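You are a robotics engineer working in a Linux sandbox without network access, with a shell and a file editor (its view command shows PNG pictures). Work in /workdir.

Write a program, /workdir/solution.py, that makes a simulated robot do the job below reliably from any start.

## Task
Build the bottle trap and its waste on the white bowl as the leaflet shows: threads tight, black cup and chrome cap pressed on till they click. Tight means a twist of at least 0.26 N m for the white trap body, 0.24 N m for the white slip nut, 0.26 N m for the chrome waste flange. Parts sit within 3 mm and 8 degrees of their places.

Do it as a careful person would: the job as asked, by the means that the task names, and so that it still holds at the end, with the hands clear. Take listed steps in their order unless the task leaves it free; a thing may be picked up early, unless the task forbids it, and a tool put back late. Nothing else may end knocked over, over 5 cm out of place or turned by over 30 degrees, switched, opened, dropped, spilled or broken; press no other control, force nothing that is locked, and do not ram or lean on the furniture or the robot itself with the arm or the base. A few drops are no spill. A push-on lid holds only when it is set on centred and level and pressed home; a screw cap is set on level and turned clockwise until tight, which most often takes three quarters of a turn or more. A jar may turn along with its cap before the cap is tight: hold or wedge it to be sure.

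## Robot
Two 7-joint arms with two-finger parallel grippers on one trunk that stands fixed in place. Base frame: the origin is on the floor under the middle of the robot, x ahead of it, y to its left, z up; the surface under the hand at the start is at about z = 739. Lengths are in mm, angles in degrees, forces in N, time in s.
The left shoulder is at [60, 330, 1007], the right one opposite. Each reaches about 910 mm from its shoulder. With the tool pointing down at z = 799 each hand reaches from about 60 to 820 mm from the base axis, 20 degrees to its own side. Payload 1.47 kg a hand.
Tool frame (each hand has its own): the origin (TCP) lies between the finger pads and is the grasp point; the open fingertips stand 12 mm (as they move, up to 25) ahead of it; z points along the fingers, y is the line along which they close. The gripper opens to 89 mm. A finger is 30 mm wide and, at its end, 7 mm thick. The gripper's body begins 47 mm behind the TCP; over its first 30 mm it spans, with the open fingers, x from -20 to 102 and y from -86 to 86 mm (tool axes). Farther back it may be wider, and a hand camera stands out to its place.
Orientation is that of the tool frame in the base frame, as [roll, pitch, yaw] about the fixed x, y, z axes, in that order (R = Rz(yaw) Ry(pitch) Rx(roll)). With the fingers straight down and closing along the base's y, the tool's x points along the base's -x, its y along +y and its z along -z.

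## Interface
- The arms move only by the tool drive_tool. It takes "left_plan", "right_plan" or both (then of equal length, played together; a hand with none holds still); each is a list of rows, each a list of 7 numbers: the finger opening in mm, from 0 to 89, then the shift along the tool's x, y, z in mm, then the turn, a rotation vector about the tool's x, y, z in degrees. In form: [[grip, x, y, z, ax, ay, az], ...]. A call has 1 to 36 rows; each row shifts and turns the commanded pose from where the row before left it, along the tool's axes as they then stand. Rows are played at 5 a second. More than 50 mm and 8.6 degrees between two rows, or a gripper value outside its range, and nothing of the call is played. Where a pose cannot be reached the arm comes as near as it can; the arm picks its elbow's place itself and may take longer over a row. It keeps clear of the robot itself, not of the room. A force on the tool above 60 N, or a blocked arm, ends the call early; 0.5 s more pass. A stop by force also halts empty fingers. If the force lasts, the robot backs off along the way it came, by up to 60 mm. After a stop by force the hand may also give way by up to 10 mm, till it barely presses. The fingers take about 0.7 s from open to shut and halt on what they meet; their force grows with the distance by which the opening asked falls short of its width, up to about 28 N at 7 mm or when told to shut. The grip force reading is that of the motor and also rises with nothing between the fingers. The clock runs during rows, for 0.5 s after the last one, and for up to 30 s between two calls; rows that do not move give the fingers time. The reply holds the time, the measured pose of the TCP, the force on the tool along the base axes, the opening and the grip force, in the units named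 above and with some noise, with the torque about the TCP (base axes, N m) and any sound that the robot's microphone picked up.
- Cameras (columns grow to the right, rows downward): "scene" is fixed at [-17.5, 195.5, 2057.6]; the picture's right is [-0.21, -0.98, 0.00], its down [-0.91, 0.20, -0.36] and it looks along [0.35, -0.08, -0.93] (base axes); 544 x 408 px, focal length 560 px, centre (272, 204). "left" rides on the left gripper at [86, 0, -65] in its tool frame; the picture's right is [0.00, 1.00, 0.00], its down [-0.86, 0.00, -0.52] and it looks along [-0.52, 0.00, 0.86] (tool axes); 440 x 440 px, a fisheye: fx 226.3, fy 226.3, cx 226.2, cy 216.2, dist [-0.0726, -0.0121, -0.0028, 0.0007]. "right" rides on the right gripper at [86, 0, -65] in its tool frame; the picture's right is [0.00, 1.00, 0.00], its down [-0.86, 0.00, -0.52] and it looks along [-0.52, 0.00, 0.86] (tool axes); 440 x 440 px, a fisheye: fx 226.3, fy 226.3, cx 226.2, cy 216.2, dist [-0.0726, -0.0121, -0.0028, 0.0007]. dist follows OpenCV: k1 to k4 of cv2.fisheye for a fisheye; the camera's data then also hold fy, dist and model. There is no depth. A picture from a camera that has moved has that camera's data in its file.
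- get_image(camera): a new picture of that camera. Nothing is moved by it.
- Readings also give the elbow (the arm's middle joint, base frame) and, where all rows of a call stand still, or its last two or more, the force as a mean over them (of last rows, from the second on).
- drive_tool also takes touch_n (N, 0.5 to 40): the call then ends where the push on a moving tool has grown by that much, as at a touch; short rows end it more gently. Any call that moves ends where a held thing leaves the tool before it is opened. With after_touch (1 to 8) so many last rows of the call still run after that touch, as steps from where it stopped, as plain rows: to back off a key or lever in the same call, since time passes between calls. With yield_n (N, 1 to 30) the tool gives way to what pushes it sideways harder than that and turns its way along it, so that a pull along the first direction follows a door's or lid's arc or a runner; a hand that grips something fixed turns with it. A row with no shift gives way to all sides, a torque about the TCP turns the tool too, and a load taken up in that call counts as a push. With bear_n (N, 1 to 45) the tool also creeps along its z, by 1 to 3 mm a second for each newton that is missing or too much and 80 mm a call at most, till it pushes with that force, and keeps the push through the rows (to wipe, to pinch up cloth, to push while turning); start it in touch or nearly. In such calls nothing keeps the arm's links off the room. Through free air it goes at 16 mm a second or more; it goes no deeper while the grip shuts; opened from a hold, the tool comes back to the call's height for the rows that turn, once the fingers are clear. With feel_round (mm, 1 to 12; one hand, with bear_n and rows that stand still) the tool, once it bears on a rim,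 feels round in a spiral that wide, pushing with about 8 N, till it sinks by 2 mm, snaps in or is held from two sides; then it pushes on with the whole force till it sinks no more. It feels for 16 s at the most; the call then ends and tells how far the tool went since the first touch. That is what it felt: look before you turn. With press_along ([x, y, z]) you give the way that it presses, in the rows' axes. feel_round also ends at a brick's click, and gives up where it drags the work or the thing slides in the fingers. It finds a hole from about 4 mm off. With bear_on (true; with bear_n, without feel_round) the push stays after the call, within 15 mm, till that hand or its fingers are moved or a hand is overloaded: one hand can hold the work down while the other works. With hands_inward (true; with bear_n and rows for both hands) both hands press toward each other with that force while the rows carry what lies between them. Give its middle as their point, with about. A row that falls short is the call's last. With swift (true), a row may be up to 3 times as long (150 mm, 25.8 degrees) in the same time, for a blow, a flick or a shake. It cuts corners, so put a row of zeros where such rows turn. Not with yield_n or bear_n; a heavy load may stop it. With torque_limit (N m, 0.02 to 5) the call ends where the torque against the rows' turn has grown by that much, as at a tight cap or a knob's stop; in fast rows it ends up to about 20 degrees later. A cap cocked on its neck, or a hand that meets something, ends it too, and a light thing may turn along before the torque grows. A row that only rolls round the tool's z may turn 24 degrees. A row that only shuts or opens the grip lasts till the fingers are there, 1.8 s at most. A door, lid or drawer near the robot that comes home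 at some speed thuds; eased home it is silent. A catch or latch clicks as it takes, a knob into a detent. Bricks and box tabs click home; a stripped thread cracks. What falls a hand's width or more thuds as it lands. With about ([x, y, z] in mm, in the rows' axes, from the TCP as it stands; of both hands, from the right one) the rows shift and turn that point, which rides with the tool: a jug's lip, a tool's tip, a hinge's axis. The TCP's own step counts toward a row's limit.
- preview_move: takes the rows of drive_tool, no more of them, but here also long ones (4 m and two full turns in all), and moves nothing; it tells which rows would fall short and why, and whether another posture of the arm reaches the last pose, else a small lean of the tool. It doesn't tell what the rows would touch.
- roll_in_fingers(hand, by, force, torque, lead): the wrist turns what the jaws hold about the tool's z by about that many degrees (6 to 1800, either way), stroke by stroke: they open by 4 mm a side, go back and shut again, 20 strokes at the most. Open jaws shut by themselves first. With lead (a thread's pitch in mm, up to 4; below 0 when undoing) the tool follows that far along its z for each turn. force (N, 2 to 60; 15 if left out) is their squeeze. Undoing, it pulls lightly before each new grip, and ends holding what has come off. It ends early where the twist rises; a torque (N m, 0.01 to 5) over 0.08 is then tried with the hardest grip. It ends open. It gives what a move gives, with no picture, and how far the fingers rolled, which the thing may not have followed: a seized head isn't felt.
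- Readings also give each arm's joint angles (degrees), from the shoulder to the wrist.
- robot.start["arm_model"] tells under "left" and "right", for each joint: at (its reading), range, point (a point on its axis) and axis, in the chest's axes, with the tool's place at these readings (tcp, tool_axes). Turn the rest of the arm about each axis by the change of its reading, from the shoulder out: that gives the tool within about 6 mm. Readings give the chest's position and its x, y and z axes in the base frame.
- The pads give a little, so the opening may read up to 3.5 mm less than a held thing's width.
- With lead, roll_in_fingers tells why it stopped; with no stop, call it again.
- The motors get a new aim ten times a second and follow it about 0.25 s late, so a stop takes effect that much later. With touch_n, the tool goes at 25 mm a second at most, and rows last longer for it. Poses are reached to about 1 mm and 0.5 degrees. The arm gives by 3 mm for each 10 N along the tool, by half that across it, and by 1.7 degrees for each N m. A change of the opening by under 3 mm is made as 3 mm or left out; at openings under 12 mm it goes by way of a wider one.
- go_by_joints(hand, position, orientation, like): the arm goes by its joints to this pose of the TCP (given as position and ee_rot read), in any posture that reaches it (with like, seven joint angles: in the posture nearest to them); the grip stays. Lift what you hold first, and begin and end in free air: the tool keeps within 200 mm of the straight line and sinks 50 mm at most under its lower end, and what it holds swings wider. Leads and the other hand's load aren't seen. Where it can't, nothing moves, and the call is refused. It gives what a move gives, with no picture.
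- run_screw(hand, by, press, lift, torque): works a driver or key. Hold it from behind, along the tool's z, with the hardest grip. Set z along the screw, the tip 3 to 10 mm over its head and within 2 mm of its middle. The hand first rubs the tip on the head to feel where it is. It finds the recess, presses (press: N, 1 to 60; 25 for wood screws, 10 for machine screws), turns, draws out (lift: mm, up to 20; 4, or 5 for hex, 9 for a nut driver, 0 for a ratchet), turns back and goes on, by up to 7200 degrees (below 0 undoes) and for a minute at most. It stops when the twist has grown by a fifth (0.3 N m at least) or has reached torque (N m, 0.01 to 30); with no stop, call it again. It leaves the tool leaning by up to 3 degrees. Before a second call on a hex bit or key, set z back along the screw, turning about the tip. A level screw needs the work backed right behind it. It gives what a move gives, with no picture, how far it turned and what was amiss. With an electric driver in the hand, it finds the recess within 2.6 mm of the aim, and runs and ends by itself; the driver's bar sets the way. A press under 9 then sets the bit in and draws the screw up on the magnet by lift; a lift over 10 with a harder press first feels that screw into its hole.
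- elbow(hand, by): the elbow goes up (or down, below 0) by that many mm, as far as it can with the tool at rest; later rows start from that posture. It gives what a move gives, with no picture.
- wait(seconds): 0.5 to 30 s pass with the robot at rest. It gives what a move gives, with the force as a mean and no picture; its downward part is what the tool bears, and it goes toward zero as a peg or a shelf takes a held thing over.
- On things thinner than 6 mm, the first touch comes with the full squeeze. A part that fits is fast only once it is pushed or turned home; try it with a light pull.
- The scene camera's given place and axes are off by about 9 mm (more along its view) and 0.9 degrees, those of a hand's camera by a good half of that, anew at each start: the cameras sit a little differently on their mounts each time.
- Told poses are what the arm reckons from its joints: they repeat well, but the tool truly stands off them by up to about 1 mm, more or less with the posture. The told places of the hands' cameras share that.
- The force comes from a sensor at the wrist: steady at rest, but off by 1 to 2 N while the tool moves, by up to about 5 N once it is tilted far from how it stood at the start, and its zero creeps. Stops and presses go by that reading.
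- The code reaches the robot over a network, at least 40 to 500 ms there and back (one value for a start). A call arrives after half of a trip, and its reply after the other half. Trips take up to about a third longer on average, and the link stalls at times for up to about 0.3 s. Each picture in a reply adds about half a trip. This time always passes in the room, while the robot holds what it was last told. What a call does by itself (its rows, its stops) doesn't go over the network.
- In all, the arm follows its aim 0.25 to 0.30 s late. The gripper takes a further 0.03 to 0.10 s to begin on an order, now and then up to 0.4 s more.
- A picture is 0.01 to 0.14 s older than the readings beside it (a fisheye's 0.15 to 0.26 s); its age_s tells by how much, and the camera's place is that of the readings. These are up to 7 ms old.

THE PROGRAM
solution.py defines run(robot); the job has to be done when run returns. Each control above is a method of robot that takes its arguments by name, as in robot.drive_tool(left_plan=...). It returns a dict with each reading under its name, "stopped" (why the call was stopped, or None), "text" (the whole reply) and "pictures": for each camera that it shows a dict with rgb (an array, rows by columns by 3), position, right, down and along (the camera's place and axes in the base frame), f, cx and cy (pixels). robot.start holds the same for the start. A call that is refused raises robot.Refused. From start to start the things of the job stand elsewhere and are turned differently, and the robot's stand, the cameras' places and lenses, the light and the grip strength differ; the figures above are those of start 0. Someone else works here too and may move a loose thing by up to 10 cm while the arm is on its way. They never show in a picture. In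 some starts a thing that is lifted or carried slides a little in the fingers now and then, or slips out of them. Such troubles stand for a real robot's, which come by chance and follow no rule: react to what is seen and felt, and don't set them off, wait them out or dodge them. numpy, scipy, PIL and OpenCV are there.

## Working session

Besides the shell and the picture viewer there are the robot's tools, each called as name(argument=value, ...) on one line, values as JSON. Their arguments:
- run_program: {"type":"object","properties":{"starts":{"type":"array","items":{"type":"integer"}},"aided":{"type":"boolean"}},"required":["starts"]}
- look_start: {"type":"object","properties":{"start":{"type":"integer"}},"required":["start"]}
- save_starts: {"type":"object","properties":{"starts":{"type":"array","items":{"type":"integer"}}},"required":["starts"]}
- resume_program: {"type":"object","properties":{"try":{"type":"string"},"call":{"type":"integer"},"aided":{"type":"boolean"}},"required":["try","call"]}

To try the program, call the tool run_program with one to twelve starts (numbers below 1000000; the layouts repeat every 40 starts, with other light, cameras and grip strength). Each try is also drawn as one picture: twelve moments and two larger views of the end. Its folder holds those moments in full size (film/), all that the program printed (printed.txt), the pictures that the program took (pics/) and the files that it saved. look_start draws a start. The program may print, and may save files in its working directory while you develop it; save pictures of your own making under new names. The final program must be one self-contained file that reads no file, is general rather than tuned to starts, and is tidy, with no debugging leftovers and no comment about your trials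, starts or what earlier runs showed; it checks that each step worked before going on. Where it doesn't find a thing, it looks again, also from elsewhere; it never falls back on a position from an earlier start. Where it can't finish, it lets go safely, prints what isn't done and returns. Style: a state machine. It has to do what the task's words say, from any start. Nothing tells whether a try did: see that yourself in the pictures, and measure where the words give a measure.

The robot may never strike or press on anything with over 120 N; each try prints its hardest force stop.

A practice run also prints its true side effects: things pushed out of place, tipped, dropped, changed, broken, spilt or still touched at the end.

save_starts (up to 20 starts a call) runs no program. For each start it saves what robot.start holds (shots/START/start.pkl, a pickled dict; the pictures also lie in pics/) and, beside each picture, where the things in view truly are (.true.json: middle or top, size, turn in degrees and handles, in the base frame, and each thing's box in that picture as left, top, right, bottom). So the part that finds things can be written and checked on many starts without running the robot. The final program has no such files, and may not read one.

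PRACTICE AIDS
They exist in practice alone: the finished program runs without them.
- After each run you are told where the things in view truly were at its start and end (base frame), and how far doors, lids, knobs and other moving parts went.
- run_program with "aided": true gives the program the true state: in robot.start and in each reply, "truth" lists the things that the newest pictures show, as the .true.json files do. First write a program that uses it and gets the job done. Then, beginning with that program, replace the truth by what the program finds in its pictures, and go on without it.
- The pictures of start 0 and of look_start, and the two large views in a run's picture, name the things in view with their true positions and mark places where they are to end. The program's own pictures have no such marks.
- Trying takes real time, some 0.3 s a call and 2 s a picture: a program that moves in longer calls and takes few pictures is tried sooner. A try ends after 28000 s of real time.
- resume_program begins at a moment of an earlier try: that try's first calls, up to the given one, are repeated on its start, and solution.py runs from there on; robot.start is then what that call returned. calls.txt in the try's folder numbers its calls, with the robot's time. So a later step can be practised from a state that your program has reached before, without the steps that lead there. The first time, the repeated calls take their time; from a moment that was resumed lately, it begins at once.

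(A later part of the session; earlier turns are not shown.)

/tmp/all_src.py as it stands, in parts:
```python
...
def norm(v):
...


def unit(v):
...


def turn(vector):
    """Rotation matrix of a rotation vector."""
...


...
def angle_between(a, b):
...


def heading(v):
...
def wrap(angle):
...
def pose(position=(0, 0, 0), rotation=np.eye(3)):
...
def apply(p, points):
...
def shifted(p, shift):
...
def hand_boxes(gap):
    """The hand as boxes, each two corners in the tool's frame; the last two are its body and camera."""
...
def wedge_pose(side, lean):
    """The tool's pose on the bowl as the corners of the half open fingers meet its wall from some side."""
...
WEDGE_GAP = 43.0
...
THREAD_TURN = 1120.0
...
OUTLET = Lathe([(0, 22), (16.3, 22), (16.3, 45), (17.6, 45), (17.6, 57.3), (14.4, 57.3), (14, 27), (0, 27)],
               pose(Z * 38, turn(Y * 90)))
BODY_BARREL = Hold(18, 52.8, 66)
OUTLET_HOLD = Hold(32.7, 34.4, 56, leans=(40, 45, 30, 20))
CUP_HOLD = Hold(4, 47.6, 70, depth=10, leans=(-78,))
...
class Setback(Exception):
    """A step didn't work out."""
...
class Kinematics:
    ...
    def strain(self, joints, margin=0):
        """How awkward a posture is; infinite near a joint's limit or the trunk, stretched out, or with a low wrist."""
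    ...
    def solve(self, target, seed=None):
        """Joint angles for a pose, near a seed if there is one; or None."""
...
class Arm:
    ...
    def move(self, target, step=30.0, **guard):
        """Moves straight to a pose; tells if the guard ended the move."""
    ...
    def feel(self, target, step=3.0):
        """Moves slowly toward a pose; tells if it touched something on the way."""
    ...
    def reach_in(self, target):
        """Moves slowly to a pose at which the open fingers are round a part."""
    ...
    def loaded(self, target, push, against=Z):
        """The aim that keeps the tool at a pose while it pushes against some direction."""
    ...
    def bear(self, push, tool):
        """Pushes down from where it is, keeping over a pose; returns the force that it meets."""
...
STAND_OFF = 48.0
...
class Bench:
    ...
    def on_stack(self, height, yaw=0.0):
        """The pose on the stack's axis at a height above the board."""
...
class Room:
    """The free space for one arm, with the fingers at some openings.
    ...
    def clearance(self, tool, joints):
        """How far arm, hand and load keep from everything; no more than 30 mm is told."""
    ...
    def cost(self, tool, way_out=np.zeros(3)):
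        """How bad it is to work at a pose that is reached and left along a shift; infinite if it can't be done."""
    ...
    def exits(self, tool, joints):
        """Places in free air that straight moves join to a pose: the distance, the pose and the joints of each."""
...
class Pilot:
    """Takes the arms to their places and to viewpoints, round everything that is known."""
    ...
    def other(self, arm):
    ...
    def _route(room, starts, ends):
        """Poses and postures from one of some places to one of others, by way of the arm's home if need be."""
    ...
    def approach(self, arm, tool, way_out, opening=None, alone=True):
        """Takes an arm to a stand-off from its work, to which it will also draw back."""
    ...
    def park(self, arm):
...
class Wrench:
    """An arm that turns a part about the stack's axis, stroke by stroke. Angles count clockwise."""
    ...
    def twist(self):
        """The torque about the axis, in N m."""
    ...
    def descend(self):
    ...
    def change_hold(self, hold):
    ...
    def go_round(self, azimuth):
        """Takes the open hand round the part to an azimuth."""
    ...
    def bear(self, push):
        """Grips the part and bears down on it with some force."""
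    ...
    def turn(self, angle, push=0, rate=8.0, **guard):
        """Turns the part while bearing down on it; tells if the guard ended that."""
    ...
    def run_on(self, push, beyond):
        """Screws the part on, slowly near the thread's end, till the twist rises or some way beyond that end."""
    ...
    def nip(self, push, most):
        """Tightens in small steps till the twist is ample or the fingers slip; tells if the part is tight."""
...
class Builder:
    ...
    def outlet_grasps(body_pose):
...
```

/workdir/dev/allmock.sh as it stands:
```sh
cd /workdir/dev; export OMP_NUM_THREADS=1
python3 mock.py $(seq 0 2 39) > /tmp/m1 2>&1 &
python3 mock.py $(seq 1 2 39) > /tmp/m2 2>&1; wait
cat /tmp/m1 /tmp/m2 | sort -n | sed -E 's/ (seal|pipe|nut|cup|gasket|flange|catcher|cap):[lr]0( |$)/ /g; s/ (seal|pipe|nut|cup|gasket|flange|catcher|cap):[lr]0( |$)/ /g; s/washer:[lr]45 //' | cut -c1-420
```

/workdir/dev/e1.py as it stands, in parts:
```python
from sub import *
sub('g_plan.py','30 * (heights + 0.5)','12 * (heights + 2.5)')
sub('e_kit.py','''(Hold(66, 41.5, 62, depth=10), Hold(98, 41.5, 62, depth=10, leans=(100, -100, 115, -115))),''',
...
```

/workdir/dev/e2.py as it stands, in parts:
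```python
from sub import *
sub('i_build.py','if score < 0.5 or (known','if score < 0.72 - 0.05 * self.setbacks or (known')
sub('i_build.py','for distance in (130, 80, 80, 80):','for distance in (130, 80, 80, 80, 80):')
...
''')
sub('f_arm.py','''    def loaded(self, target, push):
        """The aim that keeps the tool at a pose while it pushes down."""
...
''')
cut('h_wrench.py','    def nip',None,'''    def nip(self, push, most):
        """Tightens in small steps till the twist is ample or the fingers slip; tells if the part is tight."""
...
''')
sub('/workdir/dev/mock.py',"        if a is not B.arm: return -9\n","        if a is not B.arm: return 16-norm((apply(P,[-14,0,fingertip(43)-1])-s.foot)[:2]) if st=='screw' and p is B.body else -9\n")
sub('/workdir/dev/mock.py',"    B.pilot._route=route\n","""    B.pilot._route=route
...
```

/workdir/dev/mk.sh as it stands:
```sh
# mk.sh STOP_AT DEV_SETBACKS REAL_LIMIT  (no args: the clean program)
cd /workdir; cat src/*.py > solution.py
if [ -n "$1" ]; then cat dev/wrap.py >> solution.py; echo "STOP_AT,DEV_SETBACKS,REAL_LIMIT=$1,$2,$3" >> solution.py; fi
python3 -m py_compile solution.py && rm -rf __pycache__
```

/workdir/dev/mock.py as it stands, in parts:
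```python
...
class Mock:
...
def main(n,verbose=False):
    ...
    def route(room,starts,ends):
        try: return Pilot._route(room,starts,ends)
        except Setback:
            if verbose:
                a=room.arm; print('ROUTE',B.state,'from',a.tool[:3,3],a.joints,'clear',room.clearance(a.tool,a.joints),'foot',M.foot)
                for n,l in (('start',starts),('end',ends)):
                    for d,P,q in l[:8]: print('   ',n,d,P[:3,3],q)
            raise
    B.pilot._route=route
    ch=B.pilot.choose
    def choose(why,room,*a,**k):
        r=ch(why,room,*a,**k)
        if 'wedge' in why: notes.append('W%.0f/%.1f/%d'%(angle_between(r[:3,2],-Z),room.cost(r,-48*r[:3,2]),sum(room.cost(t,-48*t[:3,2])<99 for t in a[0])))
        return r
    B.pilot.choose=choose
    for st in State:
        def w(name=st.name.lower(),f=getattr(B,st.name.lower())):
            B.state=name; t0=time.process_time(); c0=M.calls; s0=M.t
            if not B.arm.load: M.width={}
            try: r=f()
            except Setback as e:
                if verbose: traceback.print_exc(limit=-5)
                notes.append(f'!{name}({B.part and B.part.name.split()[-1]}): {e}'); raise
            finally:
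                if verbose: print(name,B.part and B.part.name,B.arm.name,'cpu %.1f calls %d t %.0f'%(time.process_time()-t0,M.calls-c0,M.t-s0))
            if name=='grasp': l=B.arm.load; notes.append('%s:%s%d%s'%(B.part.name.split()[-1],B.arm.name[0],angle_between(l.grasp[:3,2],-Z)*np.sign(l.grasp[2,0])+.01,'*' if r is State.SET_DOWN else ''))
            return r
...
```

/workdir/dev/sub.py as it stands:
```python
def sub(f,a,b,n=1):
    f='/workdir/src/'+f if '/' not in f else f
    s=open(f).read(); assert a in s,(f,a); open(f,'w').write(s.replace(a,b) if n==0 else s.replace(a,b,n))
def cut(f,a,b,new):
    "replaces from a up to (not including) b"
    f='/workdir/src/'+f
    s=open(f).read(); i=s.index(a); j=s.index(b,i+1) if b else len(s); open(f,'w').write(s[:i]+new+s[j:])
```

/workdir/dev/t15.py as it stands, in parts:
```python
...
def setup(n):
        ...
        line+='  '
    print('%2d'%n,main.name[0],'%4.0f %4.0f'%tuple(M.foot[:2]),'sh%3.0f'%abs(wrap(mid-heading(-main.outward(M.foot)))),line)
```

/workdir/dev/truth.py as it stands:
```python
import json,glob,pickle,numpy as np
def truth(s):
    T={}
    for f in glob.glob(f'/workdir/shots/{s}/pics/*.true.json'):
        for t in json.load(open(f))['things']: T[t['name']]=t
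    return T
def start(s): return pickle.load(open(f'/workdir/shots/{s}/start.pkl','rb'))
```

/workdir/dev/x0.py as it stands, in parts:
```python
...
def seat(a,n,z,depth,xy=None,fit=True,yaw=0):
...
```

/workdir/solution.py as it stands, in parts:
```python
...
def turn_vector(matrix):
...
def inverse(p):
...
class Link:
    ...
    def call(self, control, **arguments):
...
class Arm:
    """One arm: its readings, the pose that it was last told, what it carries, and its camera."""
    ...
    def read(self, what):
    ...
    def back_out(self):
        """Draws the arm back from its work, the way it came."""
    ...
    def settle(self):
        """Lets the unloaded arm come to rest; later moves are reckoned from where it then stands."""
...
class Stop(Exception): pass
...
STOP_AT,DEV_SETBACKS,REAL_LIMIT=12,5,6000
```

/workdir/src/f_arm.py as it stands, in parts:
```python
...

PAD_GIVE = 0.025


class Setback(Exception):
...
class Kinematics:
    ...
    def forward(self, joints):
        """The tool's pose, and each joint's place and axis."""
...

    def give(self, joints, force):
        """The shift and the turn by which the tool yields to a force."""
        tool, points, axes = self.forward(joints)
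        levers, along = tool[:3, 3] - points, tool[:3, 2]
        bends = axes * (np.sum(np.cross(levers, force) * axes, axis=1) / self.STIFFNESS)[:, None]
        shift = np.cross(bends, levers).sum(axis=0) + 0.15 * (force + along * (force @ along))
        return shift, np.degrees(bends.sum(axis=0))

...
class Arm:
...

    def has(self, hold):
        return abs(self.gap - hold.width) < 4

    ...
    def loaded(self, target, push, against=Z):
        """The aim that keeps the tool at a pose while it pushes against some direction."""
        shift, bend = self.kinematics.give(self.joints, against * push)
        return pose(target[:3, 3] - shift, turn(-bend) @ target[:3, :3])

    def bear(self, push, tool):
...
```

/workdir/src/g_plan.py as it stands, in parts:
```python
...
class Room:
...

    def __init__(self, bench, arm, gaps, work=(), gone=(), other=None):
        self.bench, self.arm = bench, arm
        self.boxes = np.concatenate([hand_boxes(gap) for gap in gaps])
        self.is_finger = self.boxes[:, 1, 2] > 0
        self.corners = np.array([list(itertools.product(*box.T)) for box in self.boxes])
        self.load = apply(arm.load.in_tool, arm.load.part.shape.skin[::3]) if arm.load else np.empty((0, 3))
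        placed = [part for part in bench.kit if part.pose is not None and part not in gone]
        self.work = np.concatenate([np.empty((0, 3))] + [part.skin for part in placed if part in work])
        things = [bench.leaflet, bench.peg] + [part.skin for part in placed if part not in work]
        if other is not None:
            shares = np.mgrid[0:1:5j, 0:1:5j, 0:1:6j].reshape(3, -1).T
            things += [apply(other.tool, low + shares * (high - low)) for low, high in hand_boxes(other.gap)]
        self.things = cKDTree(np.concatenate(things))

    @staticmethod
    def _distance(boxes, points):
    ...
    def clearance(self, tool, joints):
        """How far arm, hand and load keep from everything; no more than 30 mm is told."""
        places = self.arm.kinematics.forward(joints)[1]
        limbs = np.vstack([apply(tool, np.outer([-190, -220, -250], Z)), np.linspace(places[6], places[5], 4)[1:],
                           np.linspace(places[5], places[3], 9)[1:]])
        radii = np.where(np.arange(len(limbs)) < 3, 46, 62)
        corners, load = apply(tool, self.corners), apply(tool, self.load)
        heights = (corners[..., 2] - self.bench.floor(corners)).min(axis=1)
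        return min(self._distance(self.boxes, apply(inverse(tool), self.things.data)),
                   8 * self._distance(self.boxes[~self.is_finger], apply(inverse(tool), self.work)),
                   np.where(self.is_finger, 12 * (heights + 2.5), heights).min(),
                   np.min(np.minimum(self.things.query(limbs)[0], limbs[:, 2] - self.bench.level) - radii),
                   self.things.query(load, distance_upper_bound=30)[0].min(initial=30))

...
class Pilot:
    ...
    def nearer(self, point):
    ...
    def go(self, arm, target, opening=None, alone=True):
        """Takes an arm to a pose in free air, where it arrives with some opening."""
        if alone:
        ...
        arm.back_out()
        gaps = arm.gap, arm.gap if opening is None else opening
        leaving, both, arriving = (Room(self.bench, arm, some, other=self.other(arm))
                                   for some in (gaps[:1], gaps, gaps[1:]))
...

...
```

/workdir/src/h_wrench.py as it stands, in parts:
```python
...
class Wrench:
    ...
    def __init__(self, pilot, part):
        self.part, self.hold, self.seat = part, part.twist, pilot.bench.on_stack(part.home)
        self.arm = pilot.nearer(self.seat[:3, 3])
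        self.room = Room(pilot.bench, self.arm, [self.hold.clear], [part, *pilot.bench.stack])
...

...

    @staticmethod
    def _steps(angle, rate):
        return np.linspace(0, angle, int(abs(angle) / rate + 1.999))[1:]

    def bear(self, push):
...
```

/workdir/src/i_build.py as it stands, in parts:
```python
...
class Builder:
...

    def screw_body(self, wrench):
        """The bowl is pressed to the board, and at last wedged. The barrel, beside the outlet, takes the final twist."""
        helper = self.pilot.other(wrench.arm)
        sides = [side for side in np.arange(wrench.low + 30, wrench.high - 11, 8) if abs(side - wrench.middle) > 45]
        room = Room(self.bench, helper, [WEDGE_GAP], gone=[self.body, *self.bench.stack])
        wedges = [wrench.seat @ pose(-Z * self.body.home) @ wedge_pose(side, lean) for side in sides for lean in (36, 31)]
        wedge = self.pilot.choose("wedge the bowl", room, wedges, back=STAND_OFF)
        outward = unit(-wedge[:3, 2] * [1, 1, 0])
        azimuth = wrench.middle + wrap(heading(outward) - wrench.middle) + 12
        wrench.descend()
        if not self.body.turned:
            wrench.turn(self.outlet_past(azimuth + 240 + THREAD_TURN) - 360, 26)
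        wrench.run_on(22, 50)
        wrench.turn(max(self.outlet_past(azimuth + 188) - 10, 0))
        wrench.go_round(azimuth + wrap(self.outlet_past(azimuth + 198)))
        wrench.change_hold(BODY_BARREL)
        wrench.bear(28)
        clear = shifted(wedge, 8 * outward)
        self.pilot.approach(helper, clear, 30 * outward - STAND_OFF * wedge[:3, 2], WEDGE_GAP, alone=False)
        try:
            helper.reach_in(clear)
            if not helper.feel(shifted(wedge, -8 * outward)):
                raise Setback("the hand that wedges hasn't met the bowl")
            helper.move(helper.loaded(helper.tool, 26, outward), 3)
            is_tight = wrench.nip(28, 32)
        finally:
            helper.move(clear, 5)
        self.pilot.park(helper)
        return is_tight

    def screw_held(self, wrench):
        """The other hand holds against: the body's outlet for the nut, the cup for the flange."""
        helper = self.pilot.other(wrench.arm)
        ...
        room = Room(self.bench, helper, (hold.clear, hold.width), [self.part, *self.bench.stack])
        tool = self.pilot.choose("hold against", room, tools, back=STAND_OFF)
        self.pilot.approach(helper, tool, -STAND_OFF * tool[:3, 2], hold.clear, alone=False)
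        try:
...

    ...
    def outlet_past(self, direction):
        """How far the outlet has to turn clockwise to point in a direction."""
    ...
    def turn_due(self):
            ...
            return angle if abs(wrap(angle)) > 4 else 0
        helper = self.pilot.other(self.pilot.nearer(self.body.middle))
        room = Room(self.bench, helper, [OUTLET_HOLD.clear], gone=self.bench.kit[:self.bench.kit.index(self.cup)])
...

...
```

```bash
cd /workdir/dev && cat > e3.py <<'E'
from sub import *
cut('i_build.py','    def screw_body','    def screw_held','''    def screw_body(self, wrench):
        """The bowl is pressed to the board, and at last wedged. The barrel, beside the outlet, takes the final twist."""
        helper = self.pilot.other(wrench.arm)
        sides = [side for side in np.arange(wrench.low + 24, wrench.high - 11, 8) if abs(side - wrench.middle) > 30]
        room = Room(self.bench, helper, [WEDGE_GAP], gone=[self.body, *self.bench.stack])
        wedges = [self.bench.on_stack(0) @ wedge_pose(side, lean) for side in sides for lean in (31, 26)]
        wedge = self.pilot.best(room, wedges, back=STAND_OFF)[1]
        azimuth = wrench.middle + 12 + (0 if wedge is None else wrap(heading(-wedge[:3, 2]) - wrench.middle))
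        wrench.descend()
        if not self.body.turned:
            wrench.turn(self.outlet_past(azimuth + 245 + THREAD_TURN) - 360, 26)
        wrench.run_on(22, 50)
        wrench.turn(max(self.outlet_past(azimuth + 188) - 10, 0))
        wrench.go_round(azimuth + wrap(self.outlet_past(azimuth + 198)))
        wrench.change_hold(BODY_BARREL)
        if wedge is None or self.setbacks % 3 == 2:
            return wrench.nip(55, 40)
        wrench.bear(28)
        outward = unit(-wedge[:3, 2] * [1, 1, 0])
        self.pilot.approach(helper, wedge, -STAND_OFF * wedge[:3, 2], WEDGE_GAP, alone=False)
        try:
            helper.reach_in(shifted(wedge, 7 * outward))
            if not helper.feel(shifted(wedge, -8 * outward)):
                raise Setback("the hand that wedges hasn't met the bowl")
            helper.move(helper.loaded(helper.tool, 26, outward), 3)
            is_tight = wrench.nip(28, 32)
        finally:
            helper.move(shifted(wedge, 7 * outward), 5)
        self.pilot.park(helper)
        return is_tight

''')
sub('/workdir/dev/mock.py',"""    ch=B.pilot.choose
    def choose(why,room,*a,**k):
        r=ch(why,room,*a,**k)
        if 'wedge' in why: notes.append('W%.0f/%.1f/%d'%(angle_between(r[:3,2],-Z),room.cost(r,-48*r[:3,2]),sum(room.cost(t,-48*t[:3,2])<99 for t in a[0])))
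        return r
    B.pilot.choose=choose
""","""    ch=B.pilot.best
    def best(room,*a,**k):
        c,r=ch(room,*a,**k)
        if sys._getframe(1).f_code.co_name in('screw_body','plan_wedge'): notes.append('NOWEDGE' if r is None else 'W%.0f/%.1f/d%.0f'%(angle_between(r[:3,2],-Z),c,room.arm.side*wrap(heading(room.arm.outward(M.foot))-heading(r[:3,2]))))
        return c,r
    B.pilot.best=best
""")
sub('/workdir/dev/mock.py',"        try: return Pilot._route(room,starts,ends)","        starts,ends=list(starts),list(ends)\n        try: return Pilot._route(room,starts,ends)")
sub('/workdir/dev/mock.py',"            B.state=name; t0","            if name=='choose' and len(B.bench.stack)>=int(os.environ.get('STOP',99)): B.bench.stack=B.bench.kit; return None\n            B.state=name; t0")
E
PYTHONPATH=. python3 e3.py && export OMP_NUM_THREADS=1 && (STOP=6 timeout 570 sh allmock.sh)
```

```text
0 OK cpu 18 t 649 calls 418 pics 63 body:l75 W26/1.1/d61 nut:l10
1 OK cpu 17 t 650 calls 422 pics 63 body:l-85 W26/0.9/d60 
2 OK cpu 22 t 657 calls 421 pics 63 body:l75 W26/0.8/d65 pipe:l10 nut:l10
3 OK cpu 22 t 680 calls 428 pics 63 body:l100 W26/1.6/d-24 pipe:l20 nut:l10
4 OK cpu 18 t 650 calls 416 pics 63 body:l75 W26/1.0/d50 
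5 OK cpu 18 t 662 calls 424 pics 63 body:l75 W26/0.9/d56 
6 OK cpu 26 t 665 calls 421 pics 63 body:l75 W26/1.7/d-27 pipe:r20 nut:r20
7 OK cpu 19 t 635 calls 411 pics 63 body:l-74 W26/0.5/d-126 
8 OK cpu 25 t 675 calls 440 pics 67 pipe:l0* body:l-85 W26/1.7/d-40 
9 FAIL cpu 22 t 394 calls 263 pics 44 pipe:r0* body:r-85 W26/1.0/d-111 !screw(body): there is no clear way for the left arm !inspect(body): there is no clear way for the left arm
10 OK cpu 20 t 657 calls 425 pics 63 body:l75 W26/0.9/d58 
11 OK cpu 30 t 661 calls 420 pics 63 body:l100 W26/0.9/d60 pipe:r10 nut:r10
12 OK cpu 29 t 696 calls 443 pics 67 pipe:r0* body:l75 W26/1.0/d50 nut:r-9
13 OK cpu 24 t 679 calls 429 pics 63 seal:r45 body:l-85 W26/1.0/d48 
14 OK cpu 24 t 671 calls 425 pics 63 body:r-74 W26/4.1/d58 pipe:r10 nut:r10
15 OK cpu 19 t 650 calls 419 pics 63 body:r100 W26/1.0/d60 
16 FAIL cpu 14 t 374 calls 245 pics 40 body:l75 W26/0.9/d-108 !screw(body): there is no clear way for the right arm !inspect(body): there is no clear way for the right arm
17 OK cpu 25 t 699 calls 442 pics 67 seal:r45 pipe:r0* body:l75 W26/1.3/d47 
18 FAIL cpu 21 t 402 calls 269 pics 44 pipe:r0* body:l-74 W26/1.0/d-111 !screw(body): there is no clear way for the right arm !inspect(body): there is no clear way for the right arm
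19 FAIL cpu 20 t 394 calls 267 pics 44 pipe:l0* body:l-85 W26/0.8/d-101 !screw(body): there is no clear way for the right arm !inspect(body): there is no clear way for the right arm
20 FAIL cpu 19 t 395 calls 267 pics 44 pipe:r0* body:l75 W26/1.4/d-99 !screw(body): there is no clear way for the right arm !inspect(body): there is no clear way for the right arm
21 OK cpu 23 t 645 calls 416 pics 63 body:l75 W26/0.9/d-112 nut:l-9
22 OK cpu 24 t 670 calls 420 pics 63 body:l75 W26/2.8/d23 nut:l-9
23 FAIL cpu 20 t 397 calls 265 pics 44 pipe:r0* body:r-74 W26/0.5/d-103 !screw(body): there is no clear way for the right arm !inspect(body): there is no clear way for the right arm
24 OK cpu 38 t 769 calls 491 pics 71 pipe:r0* body:l110* body:l100 W26/0.9/d62 pipe:r20 nut:l20
25 OK cpu 24 t 687 calls 444 pics 67 pipe:r0* body:l60 W26/1.5/d-41 
26 OK cpu 22 t 670 calls 424 pics 63 body:l75 W26/1.7/d-30 pipe:r10 
27 FAIL cpu 18 t 380 calls 246 pics 40 body:l86 W26/0.6/d-103 !screw(body): there is no clear way for the right arm !inspect(body): there is no clear way for the right arm
28 OK cpu 27 t 743 calls 458 pics 63 body:r-59 W26/1.7/d-24 pipe:l20 nut:r10
29 OK cpu 24 t 644 calls 415 pics 63 body:l86 W26/0.9/d-108 pipe:l-19 nut:l-9
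30 OK cpu 19 t 656 calls 419 pics 63 body:r-74 W26/2.0/d-34 
31 OK cpu 28 t 721 calls 450 pics 67 seal:l45 pipe:r10* body:l75 W26/0.9/d55 pipe:r20 nut:r10
32 OK cpu 23 t 637 calls 412 pics 63 body:l75 W26/1.1/d-49 nut:r45
33 OK cpu 20 t 650 calls 417 pics 63 body:l86 W26/1.1/d45 pipe:r-9 
34 OK cpu 23 t 685 calls 438 pics 67 pipe:r0* body:l75 W26/0.9/d56 
35 OK cpu 23 t 755 calls 473 pics 63 body:l-44 W26/1.7/d-24 pipe:l20 nut:l20
36 OK cpu 22 t 664 calls 422 pics 63 body:l-85 W26/0.9/d55 pipe:r10 
37 OK cpu 23 t 700 calls 446 pics 67 pipe:r0* body:l75 W26/0.9/d53 
38 OK cpu 19 t 641 calls 414 pics 63 body:l75 W26/1.1/d-106 
39 OK cpu 19 t 677 calls 441 pics 67 pipe:l0* body:l75 W26/0.9/d59 
```

```bash
cd /workdir/dev && cat > e4.py <<'E'
from sub import *
cut('i_build.py','    def screw_body','    def screw_held','''    def screw_body(self, wrench):
        """The bowl is pressed to the board, and at last wedged. The barrel, by the outlet, takes the final twist."""
        helper = self.pilot.other(wrench.arm)
        wedge = self.plan_wedge(wrench, helper)
        azimuth = wrench.middle + 12 + (0 if wedge is None else wrap(heading(-wedge[:3, 2]) - wrench.middle))
        wrench.descend()
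        if not self.body.turned:
            wrench.turn(self.outlet_past(azimuth + 245 + THREAD_TURN) - 360, 26)
        wrench.run_on(22, 50)
        wrench.turn(max(self.outlet_past(azimuth + 188) - 10, 0))
        wrench.go_round(azimuth + wrap(self.outlet_past(azimuth + 198)))
        wrench.change_hold(BODY_BARREL)
        if wedge is None or self.setbacks % 3 == 2:
            return wrench.nip(52, 40)
        wrench.bear(28)
        outward = unit(-wedge[:3, 2] * [1, 1, 0])
        self.pilot.approach(helper, wedge, -STAND_OFF * wedge[:3, 2], WEDGE_GAP, alone=False)
        try:
            helper.reach_in(shifted(wedge, 7 * outward))
            if not helper.feel(shifted(wedge, -8 * outward)):
                raise Setback("the hand that wedges hasn't met the bowl")
            helper.move(helper.loaded(helper.tool, 26, outward), 3)
            is_tight = wrench.nip(28, 32)
        finally:
            helper.move(shifted(wedge, 7 * outward), 5)
        self.pilot.park(helper)
        return is_tight

    def plan_wedge(self, wrench, helper):
        """The pose at which the other hand jams the bowl in its holder, if possible well off the turning arm."""
        room = Room(self.bench, helper, [WEDGE_GAP], gone=[self.body, *self.bench.stack])
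        for angles in (np.arange(72, 145, 8), np.arange(32, 72, 8)):
            sides = [side for side in wrench.middle + wrench.arm.side * angles if 24 <= side - wrench.low and 12 <= wrench.high - side]
            wedges = [self.bench.on_stack(0) @ wedge_pose(side, lean) for side in sides for lean in (31, 26)]
            if (wedge := self.pilot.best(room, wedges, back=STAND_OFF)[1]) is not None:
                return wedge
        return None

''')
sub('g_plan.py','''        places = self.arm.kinematics.forward(joints)[1]
        limbs = np.vstack([apply(tool, np.outer([-190, -220, -250], Z)), np.linspace(places[6], places[5], 4)[1:],
                           np.linspace(places[5], places[3], 9)[1:]])
        radii = np.where(np.arange(len(limbs)) < 3, 46, 62)
''','''        limbs, radii = self.arm.kinematics.limbs(joints)
''')
sub('g_plan.py','''for low, high in hand_boxes(other.gap)]
''','''for low, high in hand_boxes(other.gap)]
            ball = unit(np.mgrid[-1:2, -1:2, -1:2].reshape(3, -1).T)
            things += [centre + radius * ball for centre, radius in zip(*other.kinematics.limbs(other.joints))]
''')
sub('f_arm.py','''    def give(self''','''    def limbs(self, joints):
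        """The wrist and the forearm as balls: their centres and radii."""
        tool, points, _ = self.forward(joints)
        centres = np.vstack([apply(tool, np.outer([-190, -220, -250], Z)), np.linspace(points[6], points[5], 4)[1:],
                             np.linspace(points[5], points[3], 9)[1:]])
        return centres, np.where(np.arange(len(centres)) < 3, 46, 62)

    def give(self''')
sub('f_arm.py','''        shift, bend = self.kinematics.give(self.joints, against * push)
        return pose(target[:3, 3] - shift, turn(-bend) @ target[:3, :3])
''','''        shift, bend = self.kinematics.give(self.joints, against)
        push = min(push, MOST_GIVE / norm(shift))
        return pose(target[:3, 3] - push * shift, turn(-push * bend) @ target[:3, :3])
''')
sub('f_arm.py','PAD_GIVE = 0.025\n','PAD_GIVE = 0.025\nMOST_GIVE = 35.0\n')
E
PYTHONPATH=. python3 e4.py && export OMP_NUM_THREADS=1 && (STOP=6 timeout 570 sh allmock.sh) | cut -c1-200; for r in 3 28; do grep -B3 "blocked" ../runs/022_start$r/log.txt | head -6 | cut -c1-250; done
```

```text
0 OK cpu 18 t 649 calls 418 pics 63 body:l75 W26/1.1/d61 nut:l10
1 OK cpu 17 t 650 calls 422 pics 63 body:l-85 W26/0.9/d60 
2 OK cpu 21 t 657 calls 421 pics 63 body:l75 W26/0.8/d65 pipe:l10 nut:l10
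3 OK cpu 22 t 664 calls 422 pics 63 body:l100 W26/1.8/d40 pipe:l20 nut:l10
4 OK cpu 18 t 650 calls 416 pics 63 body:l75 W26/1.0/d50 
5 OK cpu 17 t 662 calls 424 pics 63 body:l75 W26/0.9/d56 
6 OK cpu 23 t 667 calls 421 pics 63 body:l75 W26/2.7/d21 pipe:r20 nut:r20
7 OK cpu 17 t 652 calls 418 pics 63 body:l-74 W26/2.2/d34 
8 OK cpu 19 t 676 calls 440 pics 67 pipe:l0* body:l-85 W26/3.1/d24 
9 OK cpu 21 t 690 calls 444 pics 67 pipe:r0* body:r-85 W26/1.3/d41 nut:r-9
10 OK cpu 15 t 657 calls 425 pics 63 body:l75 W26/0.9/d58 
11 OK cpu 23 t 661 calls 420 pics 63 body:l100 W26/0.9/d60 pipe:r10 nut:r10
12 OK cpu 22 t 696 calls 443 pics 67 pipe:r0* body:l75 W26/1.0/d50 nut:r-9
13 OK cpu 18 t 679 calls 429 pics 63 seal:r45 body:l-85 W26/1.0/d48 
14 OK cpu 20 t 671 calls 425 pics 63 body:r-74 W26/4.1/d58 pipe:r10 nut:r10
15 OK cpu 15 t 650 calls 419 pics 63 body:r100 W26/1.0/d60 
16 FAIL cpu 28 t 641 calls 419 pics 75 body:l75 W26/1.0/d52 nut:l-19 !screw(nut): there is no clear way for the right arm
17 OK cpu 22 t 699 calls 442 pics 67 seal:r45 pipe:r0* body:l75 W26/1.3/d47 
18 OK cpu 23 t 682 calls 442 pics 67 pipe:r0* body:l-74 W26/2.8/d25 
19 OK cpu 19 t 667 calls 439 pics 67 pipe:l0* body:l-85 W26/6.8/d27 
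20 OK cpu 21 t 668 calls 439 pics 67 pipe:r0* body:l75 W26/5.6/d53 
21 OK cpu 23 t 718 calls 459 pics 67 body:l75 NOWEDGE W26/1.2/d-48 !screw(body): there is no clear way for the right arm W31/1.3/d-48 W31/1.5/d-40 nut:l-9
22 OK cpu 24 t 670 calls 420 pics 63 body:l75 W26/2.8/d23 nut:l-9
23 FAIL cpu 27 t 642 calls 430 pics 79 pipe:r0* body:r-74 W26/0.9/d57 !screw(nut): there is no clear way for the right arm
24 FAIL cpu 44 t 686 calls 462 pics 83 pipe:r0* body:l110* body:l100 W26/0.9/d62 pipe:r20 nut:l20 !screw(nut): there is no clear way for the left arm
25 FAIL cpu 28 t 667 calls 440 pics 79 pipe:r0* body:l60 W26/4.5/d55 !screw(nut): there is no clear way for the right arm
26 OK cpu 22 t 670 calls 424 pics 63 body:l75 NOWEDGE W26/1.7/d-30 pipe:r10 
27 OK cpu 20 t 670 calls 428 pics 63 body:l86 NOWEDGE W26/5.8/d-39 
28 OK cpu 28 t 744 calls 458 pics 63 body:r-59 NOWEDGE W26/1.7/d-24 pipe:l20 nut:r10
29 OK cpu 26 t 657 calls 422 pics 63 body:l86 W26/1.5/d44 pipe:l-19 nut:l-9
30 OK cpu 18 t 652 calls 416 pics 63 body:r-74 W26/2.1/d30 
31 FAIL cpu 35 t 689 calls 445 pics 79 seal:l45 pipe:r10* body:l75 W26/0.9/d55 pipe:r20 nut:r10 !screw(nut): there is no clear way for the left arm
32 OK cpu 24 t 659 calls 420 pics 63 body:l75 W31/1.6/d39 nut:r45
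33 OK cpu 20 t 650 calls 417 pics 63 body:l86 W26/1.1/d45 pipe:r-9 
34 OK cpu 23 t 685 calls 438 pics 67 pipe:r0* body:l75 W26/0.9/d56 
35 FAIL cpu 27 t 685 calls 444 pics 75 body:l-44 NOWEDGE W26/1.7/d-24 pipe:l20 nut:l20 !screw(nut): there is no clear way for the right arm
36 OK cpu 22 t 664 calls 422 pics 63 body:l-85 W26/0.9/d55 pipe:r10 
37 OK cpu 24 t 700 calls 446 pics 67 pipe:r0* body:l75 W26/0.9/d53 
38 OK cpu 19 t 653 calls 421 pics 63 body:l75 W26/1.2/d46 
39 OK cpu 19 t 677 calls 441 pics 67 pipe:l0* body:l75 W26/0.9/d59 
    . 215 410s l reach_in<descend 10 [670.9  66.6 836.5] F [-0.1  0.5  0.7] Tz 0.00 g 66.1  j3=9
   twist -0.00 turned 1129
    . 216 412s l set_grip<_bear 1 [670.9  66.6 836.3] F [-0.1  0.5  0.7] Tz 0.00 g 52.8  j3=9
    . 217 415s l _bear<turn 11 [671.2  66.5 833.1] F [-2.3  1.2  3.3] Tz 0.00 g 52.5  j3=9 stopped in row 11 (left hand): the arm was blocked
    . 218 416s l set_grip<release 1 [671.5  66.4 833.1] F [-0.1  0.4  2.9] Tz 0.00 g 65.5  j3=9
SCREW: the left arm didn't get there: stopped in row 11 (left hand): the arm was blocked; the commanded pose is now the measured one
    . 216 358s r reach_in<descend 10 [672.4 -35.8 830. ] F [0.1 0.  1.2] Tz 0.00 g 66.4  j3=-20
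   twist 0.00 turned 1124
    . 217 360s r set_grip<_bear 1 [672.2 -35.4 830.1] F [0.2 0.  1.3] Tz 0.00 g 53.3  j3=-20
    . 218 363s r _bear<turn 11 [672.4 -35.  826.8] F [-1.6 -0.7  3.2] Tz 0.02 g 53.3  j3=-19 stopped in row 11 (right hand): the arm was blocked
    . 219 364s r set_grip<release 1 [672.6 -35.1 826.7] F [-0.8 -0.2  3.4] Tz 0.01 g 66.4  j3=-19
SCREW: the right arm didn't get there: stopped in row 11 (right hand): the arm was blocked; the commanded pose is now the measured one
```

```bash
cd /workdir/dev && export OMP_NUM_THREADS=1 && cat > t16.py <<'E'
import mock
from mock import *
og=Pilot.go
def go(s,arm,target,opening=None,alone=True):
    try: return og(s,arm,target,opening,alone)
    except Setback as e:
        o=s.other(arm); q=arm.kinematics.solve(target); f=s.bench.on_stack(0)[:3,3]
        r=Room(s.bench,arm,[opening or 0],other=o); r0=Room(s.bench,arm,[opening or 0])
        print(e,'\n target',target[:3,3]-f,'z',target[:3,2],'x',target[:3,0],'q',q,'clear',r.clearance(target,q),r0.clearance(target,q),'exits',len(list(r.exits(target,q))),len(list(r0.exits(target,q))))
        print(' other',o.tool[:3,3]-f,'z',o.tool[:3,2],'x',o.tool[:3,0],'foot',f)
        for d,P,j in list(r.exits(target,q))[:4]: print('   end',d,P[:3,3]-f,j)
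        sys.exit()
Pilot.go=go
main(int(sys.argv[1]))
E
for n in 16 23 24; do python3 t16.py $n; done > /tmp/a & for n in 21 25 31 35; do python3 t16.py $n; done >/tmp/b; wait; cat /tmp/a /tmp/b
```

```text
there is no clear way for the right arm 
 target [-65.82  65.82 128.36] z [ 0.5  -0.5  -0.71] x [-0.5   0.5  -0.71] q [ 59.17  34.77   0.    90.79 -45.41  74.31 -55.01] clear 30.0 30.0 exits 2 19
 other [  0.     0.   243.51] z [ 0.  0. -1.] x [-0.35  0.94  0.  ] foot [545.   5. 748.]
   end 55 [-86.26  46.27 156.65] [ 60.02  27.45   0.    97.52 -44.94  75.21 -54.93]
   end 85 [-85.82  85.82 156.65] [ 62.2   34.12   0.    87.09 -43.45  79.19 -56.28]
there is no clear way for the right arm 
 target [-44.08  81.98 128.36] z [ 0.33 -0.62 -0.71] x [-0.33  0.62 -0.71] q [ 59.48  47.3    0.    68.75 -37.22  91.07 -50.23] clear 28.990317335311545 30.0 exits 0 11
 other [  0.     0.   243.51] z [ 0.  0. -1.] x [-0.32  0.95  0.  ] foot [523.   3. 749.]
there is no clear way for the left arm 
 target [-80.61 -46.54 128.36] z [ 0.61  0.35 -0.71] x [-0.61 -0.35 -0.71] q [ 50.07  36.28   0.    88.59 -53.76  59.71 -69.37] clear 30.0 30.0 exits 0 22
 other [  0.8   -2.57 245.3 ] z [-0.05  0.17 -0.98] x [-0.29  0.94  0.17] foot [658. -22. 758.]
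there is no clear way for the right arm 
 target [-59.4    1.82  85.1 ] z [ 0.44 -0.01 -0.9 ] x [-0.9   0.03 -0.44] q [ 56.35  13.6    0.   126.8  -43.33  32.84 -86.31] clear -5.220999547283689 12.635422209793907 exits 1 10
 other [-5.56  3.7  67.95] z [-0.02  0.01 -1.  ] x [ 0.98  0.18 -0.02] foot [446.  72. 756.]
   end 115 [-103.86  -53.16  155.81] [ 58.71  -6.76   0.   138.92 -36.19  40.24 -93.05]
there is no clear way for the right arm 
 target [-43.44  82.32 128.36] z [ 0.33 -0.63 -0.71] x [-0.33  0.63 -0.71] q [ 60.9   47.13   0.    68.84 -36.36  92.14 -48.93] clear 29.67445320964768 30.0 exits 0 11
 other [  0.     0.   243.51] z [ 0.  0. -1.] x [-0.31  0.95  0.  ] foot [507.   9. 749.]
there is no clear way for the left arm 
 target [-80.61 -46.54 128.36] z [ 0.61  0.35 -0.71] x [-0.61 -0.35 -0.71] q [ 50.92  39.36   0.    84.74 -53.16  60.75 -69.6 ] clear 23.335079677558426 30.0 exits 0 22
 other [  0.     0.   243.51] z [ 0.  0. -1.] x [-0.98  0.17  0.  ] foot [660. -37. 751.]
there is no clear way for the right arm 
 target [-80.61  46.54 128.36] z [ 0.61 -0.35 -0.71] x [-0.61  0.35 -0.71] q [ 48.66  41.97   0.    81.61 -53.54  59.53 -71.37] clear 6.322218947946297 30.0 exits 0 22
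 other [ -3.66  -3.84 246.44] z [ 0.24  0.25 -0.94] x [0.65 0.68 0.34] foot [685.  30. 745.]
```

```bash
cd /workdir/dev && export OMP_NUM_THREADS=1 && cat > t17.py <<'E'
from t15 import *
for n in map(int,sys.argv[1:]):
    B,M=setup(n); b=B.bench; B.state='x'; line=''
    for k in (5,8):
        b.stack=b.kit[:k]
        for p in b.kit[1:k+1]: p.pose=pose(M.foot+Z*p.home)
        B.part=b.kit[k]; w=Wrench(B.pilot,b.kit[k]); main=w.arm; h=B.pilot.other(main); line+=' l%2d %4d %3d '%(w.lean,w.low-w.middle,w.high-w.middle)
        w.go_round(w.middle); w.descend()
        room=Room(b,h,[56 if k==5 else 70],gone=b.kit[:k+1]); empty=Room(b,h,[56],gone=b.kit); c0,r0=main.kinematics.limbs(main.joints)
        for d in range(30,221,10):
            side=w.middle+main.side*d; best='.'
            ts=B.outlet_grasps(b.on_stack(44.3,side)) if k==5 else [b.on_stack(174.8)@CUP_HOLD.tool(side+180,-78)]
            cs=[]
            for t in ts:
                q=h.kinematics.solve(t)
                if q is None or h.kinematics.strain(q,4)==np.inf: c='z'
                elif empty.clearance(t,q)<3: c='x'
                elif room.clearance(t,q)<3: c='p'
                else:
                    c=room.cost(t,-48*t[:3,2]); c='%d'%min(c,9) if c<99 else 'o'; c1,r1=h.kinematics.limbs(q)
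                    if (norm(c0[:,None]-c1)-r0[:,None]-r1).min()<20: c='M'
                cs.append(c)
            line+=min(cs).replace('z','.').replace('x','L')
    print('%2d'%n,main.name[0],'%4.0f %4.0f'%tuple(M.foot[:2]),line,flush=True)
E
python3 t17.py $(seq 0 19) > /tmp/a & python3 t17.py $(seq 20 39) >/tmp/b; wait; cat /tmp/a /tmp/b
```

```text
 0 l  539  106  l 0 -144 144 123p.52111001o...... l 0 -144 144 24o..oo221112.......
 1 l  536   88  l 0 -144 144 124p.M21110002...... l 0 -144 144 34o4..o221111o......
 2 l  602    0  l 0 -144 144 123.p32111001o...... l 0 -144 144 3oo..o2211113.......
 3 l  670   65  l 0 -144 144 12.3p211112......... l15  -72  72 2o..o222113.........
 4 r  532  -13  l 0 -144 144 1148.8211100002o.... l 0 -144 144 3oo4..oo211111o.....
 5 l  499  111  l 0 -144 143 112o.M32110001o..... l 0 -144 143 4oo..4o2211112......
 6 l  640   28  l 0 -144 144 13o.82111002........ l10  -80  80 2o...2221113........
 7 l  468    1  l 0 -144 144 222oM.M3111000001o.. l 0 -144 144 oooo6..oo2111112o...
 8 l  496  106  l 0 -144 143 112o.832111001o..... l 0 -144 143 ooo...o2211112o.....
 9 r  451  -87  l 0 -144 144 o32o4.8211100001o... l 0 -144 144 .ooo5..o3211111o....
10 l  523   57  l 0 -144 143 113o.M311100012..... l 0 -144 143 3oo..4o2211112o.....
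11 r  630  -53  l 0 -144 144 138.82111012........ l 0 -144 144 3o...o221113........
12 r  532  -26  l 0 -143 144 1148.8211100002..... l 0 -143 144 3oo4..o3211112o.....
13 r  512  -36  l 0 -143 144 1128.4221100001o.... l 0 -143 144 3oo...oo2111113.....
14 r  611  -11  l 0 -143 144 123.832110002....... l 0 -143 144 3o..4o221111o.......
15 l  543   74  l 0 -144 144 1235.M21110002...... l 0 -144 144 24o...o221111o......
16 l  545    5  l 0 -144 144 124M.M211133344..... l 0 -144 144 2oo4..o3211112o.....
17 r  500  -45  l 0 -144 144 1129.o321110001o.... l 0 -144 144 ooo...oo2111113.....
18 l  519   31  l 0 -144 144 446o.M321100001o.... l 0 -144 144 3oo..4oo211111o.....
19 l  535   31  l 0 -144 144 114M.M311100012..... l 0 -144 144 25o4..o2211112o.....
20 l  555   53  l 0 -144 144 123..521110012...... l 0 -144 144 24o..oo221111o......
21 l  446   72  l 0 -144 144 o32oM.M3211000013... l 0 -144 144 .ooo...oo2111113o...
22 r  494  -77  l 0 -144 144 2128.o321110001o.... l 0 -144 144 oooo..oo211111o.....
23 l  523    3  l 0 -144 144 1158.M321100001o.... l 0 -144 144 3oo..4oo2111113.....Traceback (most recent call last):
  File "/workdir/dev/t17.py", line 8, in <module>
    w.go_round(w.middle); w.descend()
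    ~~~~~~~~~~^^^^^^^^^^
  File "/tmp/all_src.py", line 1367, in go_round
    self.arm.play([self.place(step) for step in self._steps(angle, 8)])
    ~~~~~~~~~~~~~^^^^^^^^^^^^^^^^^^^^^^^^^^^^^^^^^^^^^^^^^^^^^^^^^^^^^^
  File "/tmp/all_src.py", line 950, in play
    ending = self._ending(self.link.call("drive_tool", **{f"{self.name}_plan": rows}, **guard))
                          ~~~~~~~~~~~~~~^^^^^^^^^^^^^^^^^^^^^^^^^^^^^^^^^^^^^^^^^^^^^^^^^^^^^^
  File "/tmp/all_src.py", line 804, in call
    reply = getattr(self.robot, control)(**arguments)
  File "/workdir/dev/mock.py", line 48, in drive_tool
    assert norm(np.array(row[1:4]))<=50 and (norm(np.array(row[4:]))<=8.6 or (row[1:6]==[0]*5 and abs(row[6])<=24)),row
           ^^^^^^^^^^^^^^^^^^^^^^^^^^^^^^^^^^^^^^^^^^^^^^^^^^^^^^^^^^^^^^^^^^^^^^^^^^^^^^^^^^^^^^^^^^^^^^^^^^^^^^^^
AssertionError: [62.0, -15.1, -0.4, 85.7, -1.4, 0.0, 7.9]
```

```bash
cd /workdir/dev && cat > e5.py <<'E'
from sub import *
sub('g_plan.py','gone=(), other=None):','gone=(), obstacles=()):')
cut('g_plan.py','        things = [bench.leaflet','    @staticmethod','''        others = [part.skin for part in placed if part not in work]
        self.things = cKDTree(np.concatenate([bench.leaflet, bench.peg, *others, *obstacles]))

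''')
sub('g_plan.py','some, other=self.other(arm))','some, obstacles=self.other(arm).hull())')
sub('f_arm.py','''    def give(self''','''    def hull(self, joints):
        """Groups of points that wrap the wrist and the forearm."""
        ball = unit(np.mgrid[-1:2, -1:2, -1:2].reshape(3, -1).T)
        return [centre + radius * ball for centre, radius in zip(*self.limbs(joints))]

    def give(self''')
sub('f_arm.py','''    def has(self''','''    def hull(self):
        """Groups of points that wrap the hand, the wrist and the forearm."""
        shares = np.mgrid[0:1:5j, 0:1:5j, 0:1:6j].reshape(3, -1).T
        hand = [apply(self.tool, low + shares * (high - low)) for low, high in hand_boxes(self.gap)]
        return hand + self.kinematics.hull(self.joints)

    def has(self''')
cut('i_build.py','    def plan_wedge','    def screw_held','''    def plan_wedge(self, wrench, helper):
        """The pose at which the other hand jams the bowl in its holder, if possible well off the turning arm."""
        posture = wrench.arm.kinematics.solve(wrench.seat @ BODY_BARREL.tool(wrench.middle, wrench.lean))
        room = Room(self.bench, helper, [WEDGE_GAP], gone=[self.body, *self.bench.stack],
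                    obstacles=wrench.arm.kinematics.hull(wrench.arm.joints if posture is None else posture))
        for angles in (np.arange(72, 145, 8), np.arange(32, 72, 8)):
            sides = wrench.middle + wrench.arm.side * angles
            wedges = [self.bench.on_stack(0) @ wedge_pose(side, lean) for side in sides for lean in (36, 31, 26)
                      if wrench.low + 23 < side < wrench.high - 11]
            if (wedge := self.pilot.best(room, wedges, back=STAND_OFF)[1]) is not None:
                return wedge
        return None

''')
sub('i_build.py','''room, tools, back=STAND_OFF)
        self.pilot.approach(helper''','''room, self.off_the_turning_arm(tools), back=STAND_OFF)
        self.pilot.approach(helper''')
sub('i_build.py','''    @staticmethod
    def outlet_grasps(body_pose):
        return [body_pose @ OUTLET.frame @ OUTLET_HOLD.tool(180, lean) for lean in OUTLET_HOLD.leans]
''','''    def off_the_turning_arm(self, tools):
        """Those poses at which the hand that holds against comes from its own side of the stack."""
        arm = self.pilot.nearer(self.bowl.middle)
        ahead = heading(arm.outward(self.bowl.middle))
        return [tool for tool in tools if 85 < arm.side * (heading(tool[:3, 2]) - ahead) % 360 < 200]

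    def outlet_grasps(self, body_pose):
        return self.off_the_turning_arm(body_pose @ OUTLET.frame @ OUTLET_HOLD.tool(180, lean)
                                        for lean in OUTLET_HOLD.leans)
''')
sub('i_build.py','self.pilot.nearer(self.body.middle)','self.pilot.nearer(self.bowl.middle)')
sub('h_wrench.py','pilot.nearer(self.seat[:3, 3])','pilot.nearer(pilot.bench.stack[0].middle)')
sub('/workdir/dev/mock.py',"'NOWEDGE' if","'-' if")
E
PYTHONPATH=. python3 e5.py && export OMP_NUM_THREADS=1 && (sh allmock.sh > /tmp/all.txt 2>&1 &) ; sleep 1
```

```text
(no output)
```

```bash
cd /workdir && sh dev/mk.sh 12 5 6000 && cat >> solution.py <<'E'
_bear=Arm.bear
def bear(a,push,tool):
    if push==0:
        def say(t,r=None): print('EXP',t,a.tool[:3,3]-tool[:3,3],'rot',turn_vector(inverse(tool)@a.tool),'F',a.read('contact_force'),'aim',a.aim[:3,3]-a.tool[:3,3],[l for l in r['text'].split('\n') if not l.startswith(_STD) or 'mean' in l] if r else '')
        _bear(a,58,tool); say('plain'); say('wait',a.link.call('wait',seconds=1))
        still=[[a.grip,0,0,0,0,0,0]]
        r=a.link.call('drive_tool',**{a.name+'_plan':still*10},bear_n=45); say('bear_n from preload',r); say('wait',a.link.call('wait',seconds=1))
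        a.aim=a.tool; a.move(shifted(a.aim,Z*50),8); a.settle(); say('up')
        a.move(shifted(tool,Z*15)); a.feel(shifted(tool,-Z*20)); say('touch')
        r=a.link.call('drive_tool',**{a.name+'_plan':still*20},bear_n=45); say('bear_n from touch',r); say('wait',a.link.call('wait',seconds=1))
        a.aim=a.tool; a.move(shifted(a.aim,Z*50),8); a.settle(); say('up')
        a.move(shifted(tool,Z*15)); a.feel(shifted(tool,-Z*20)); _bear(a,58,tool); say('plain')
        for i in range(8):
            a.move(shifted(a.aim,-Z*2)); say('more')
            if a.read('contact_force')[2]>50: break
        _bear(a,0,tool); a.back_out()
        raise Stop('exp')
    return _bear(a,push,tool)
Arm.bear=bear; DEV_SETBACKS=1
E
```

```text
(no output)
```

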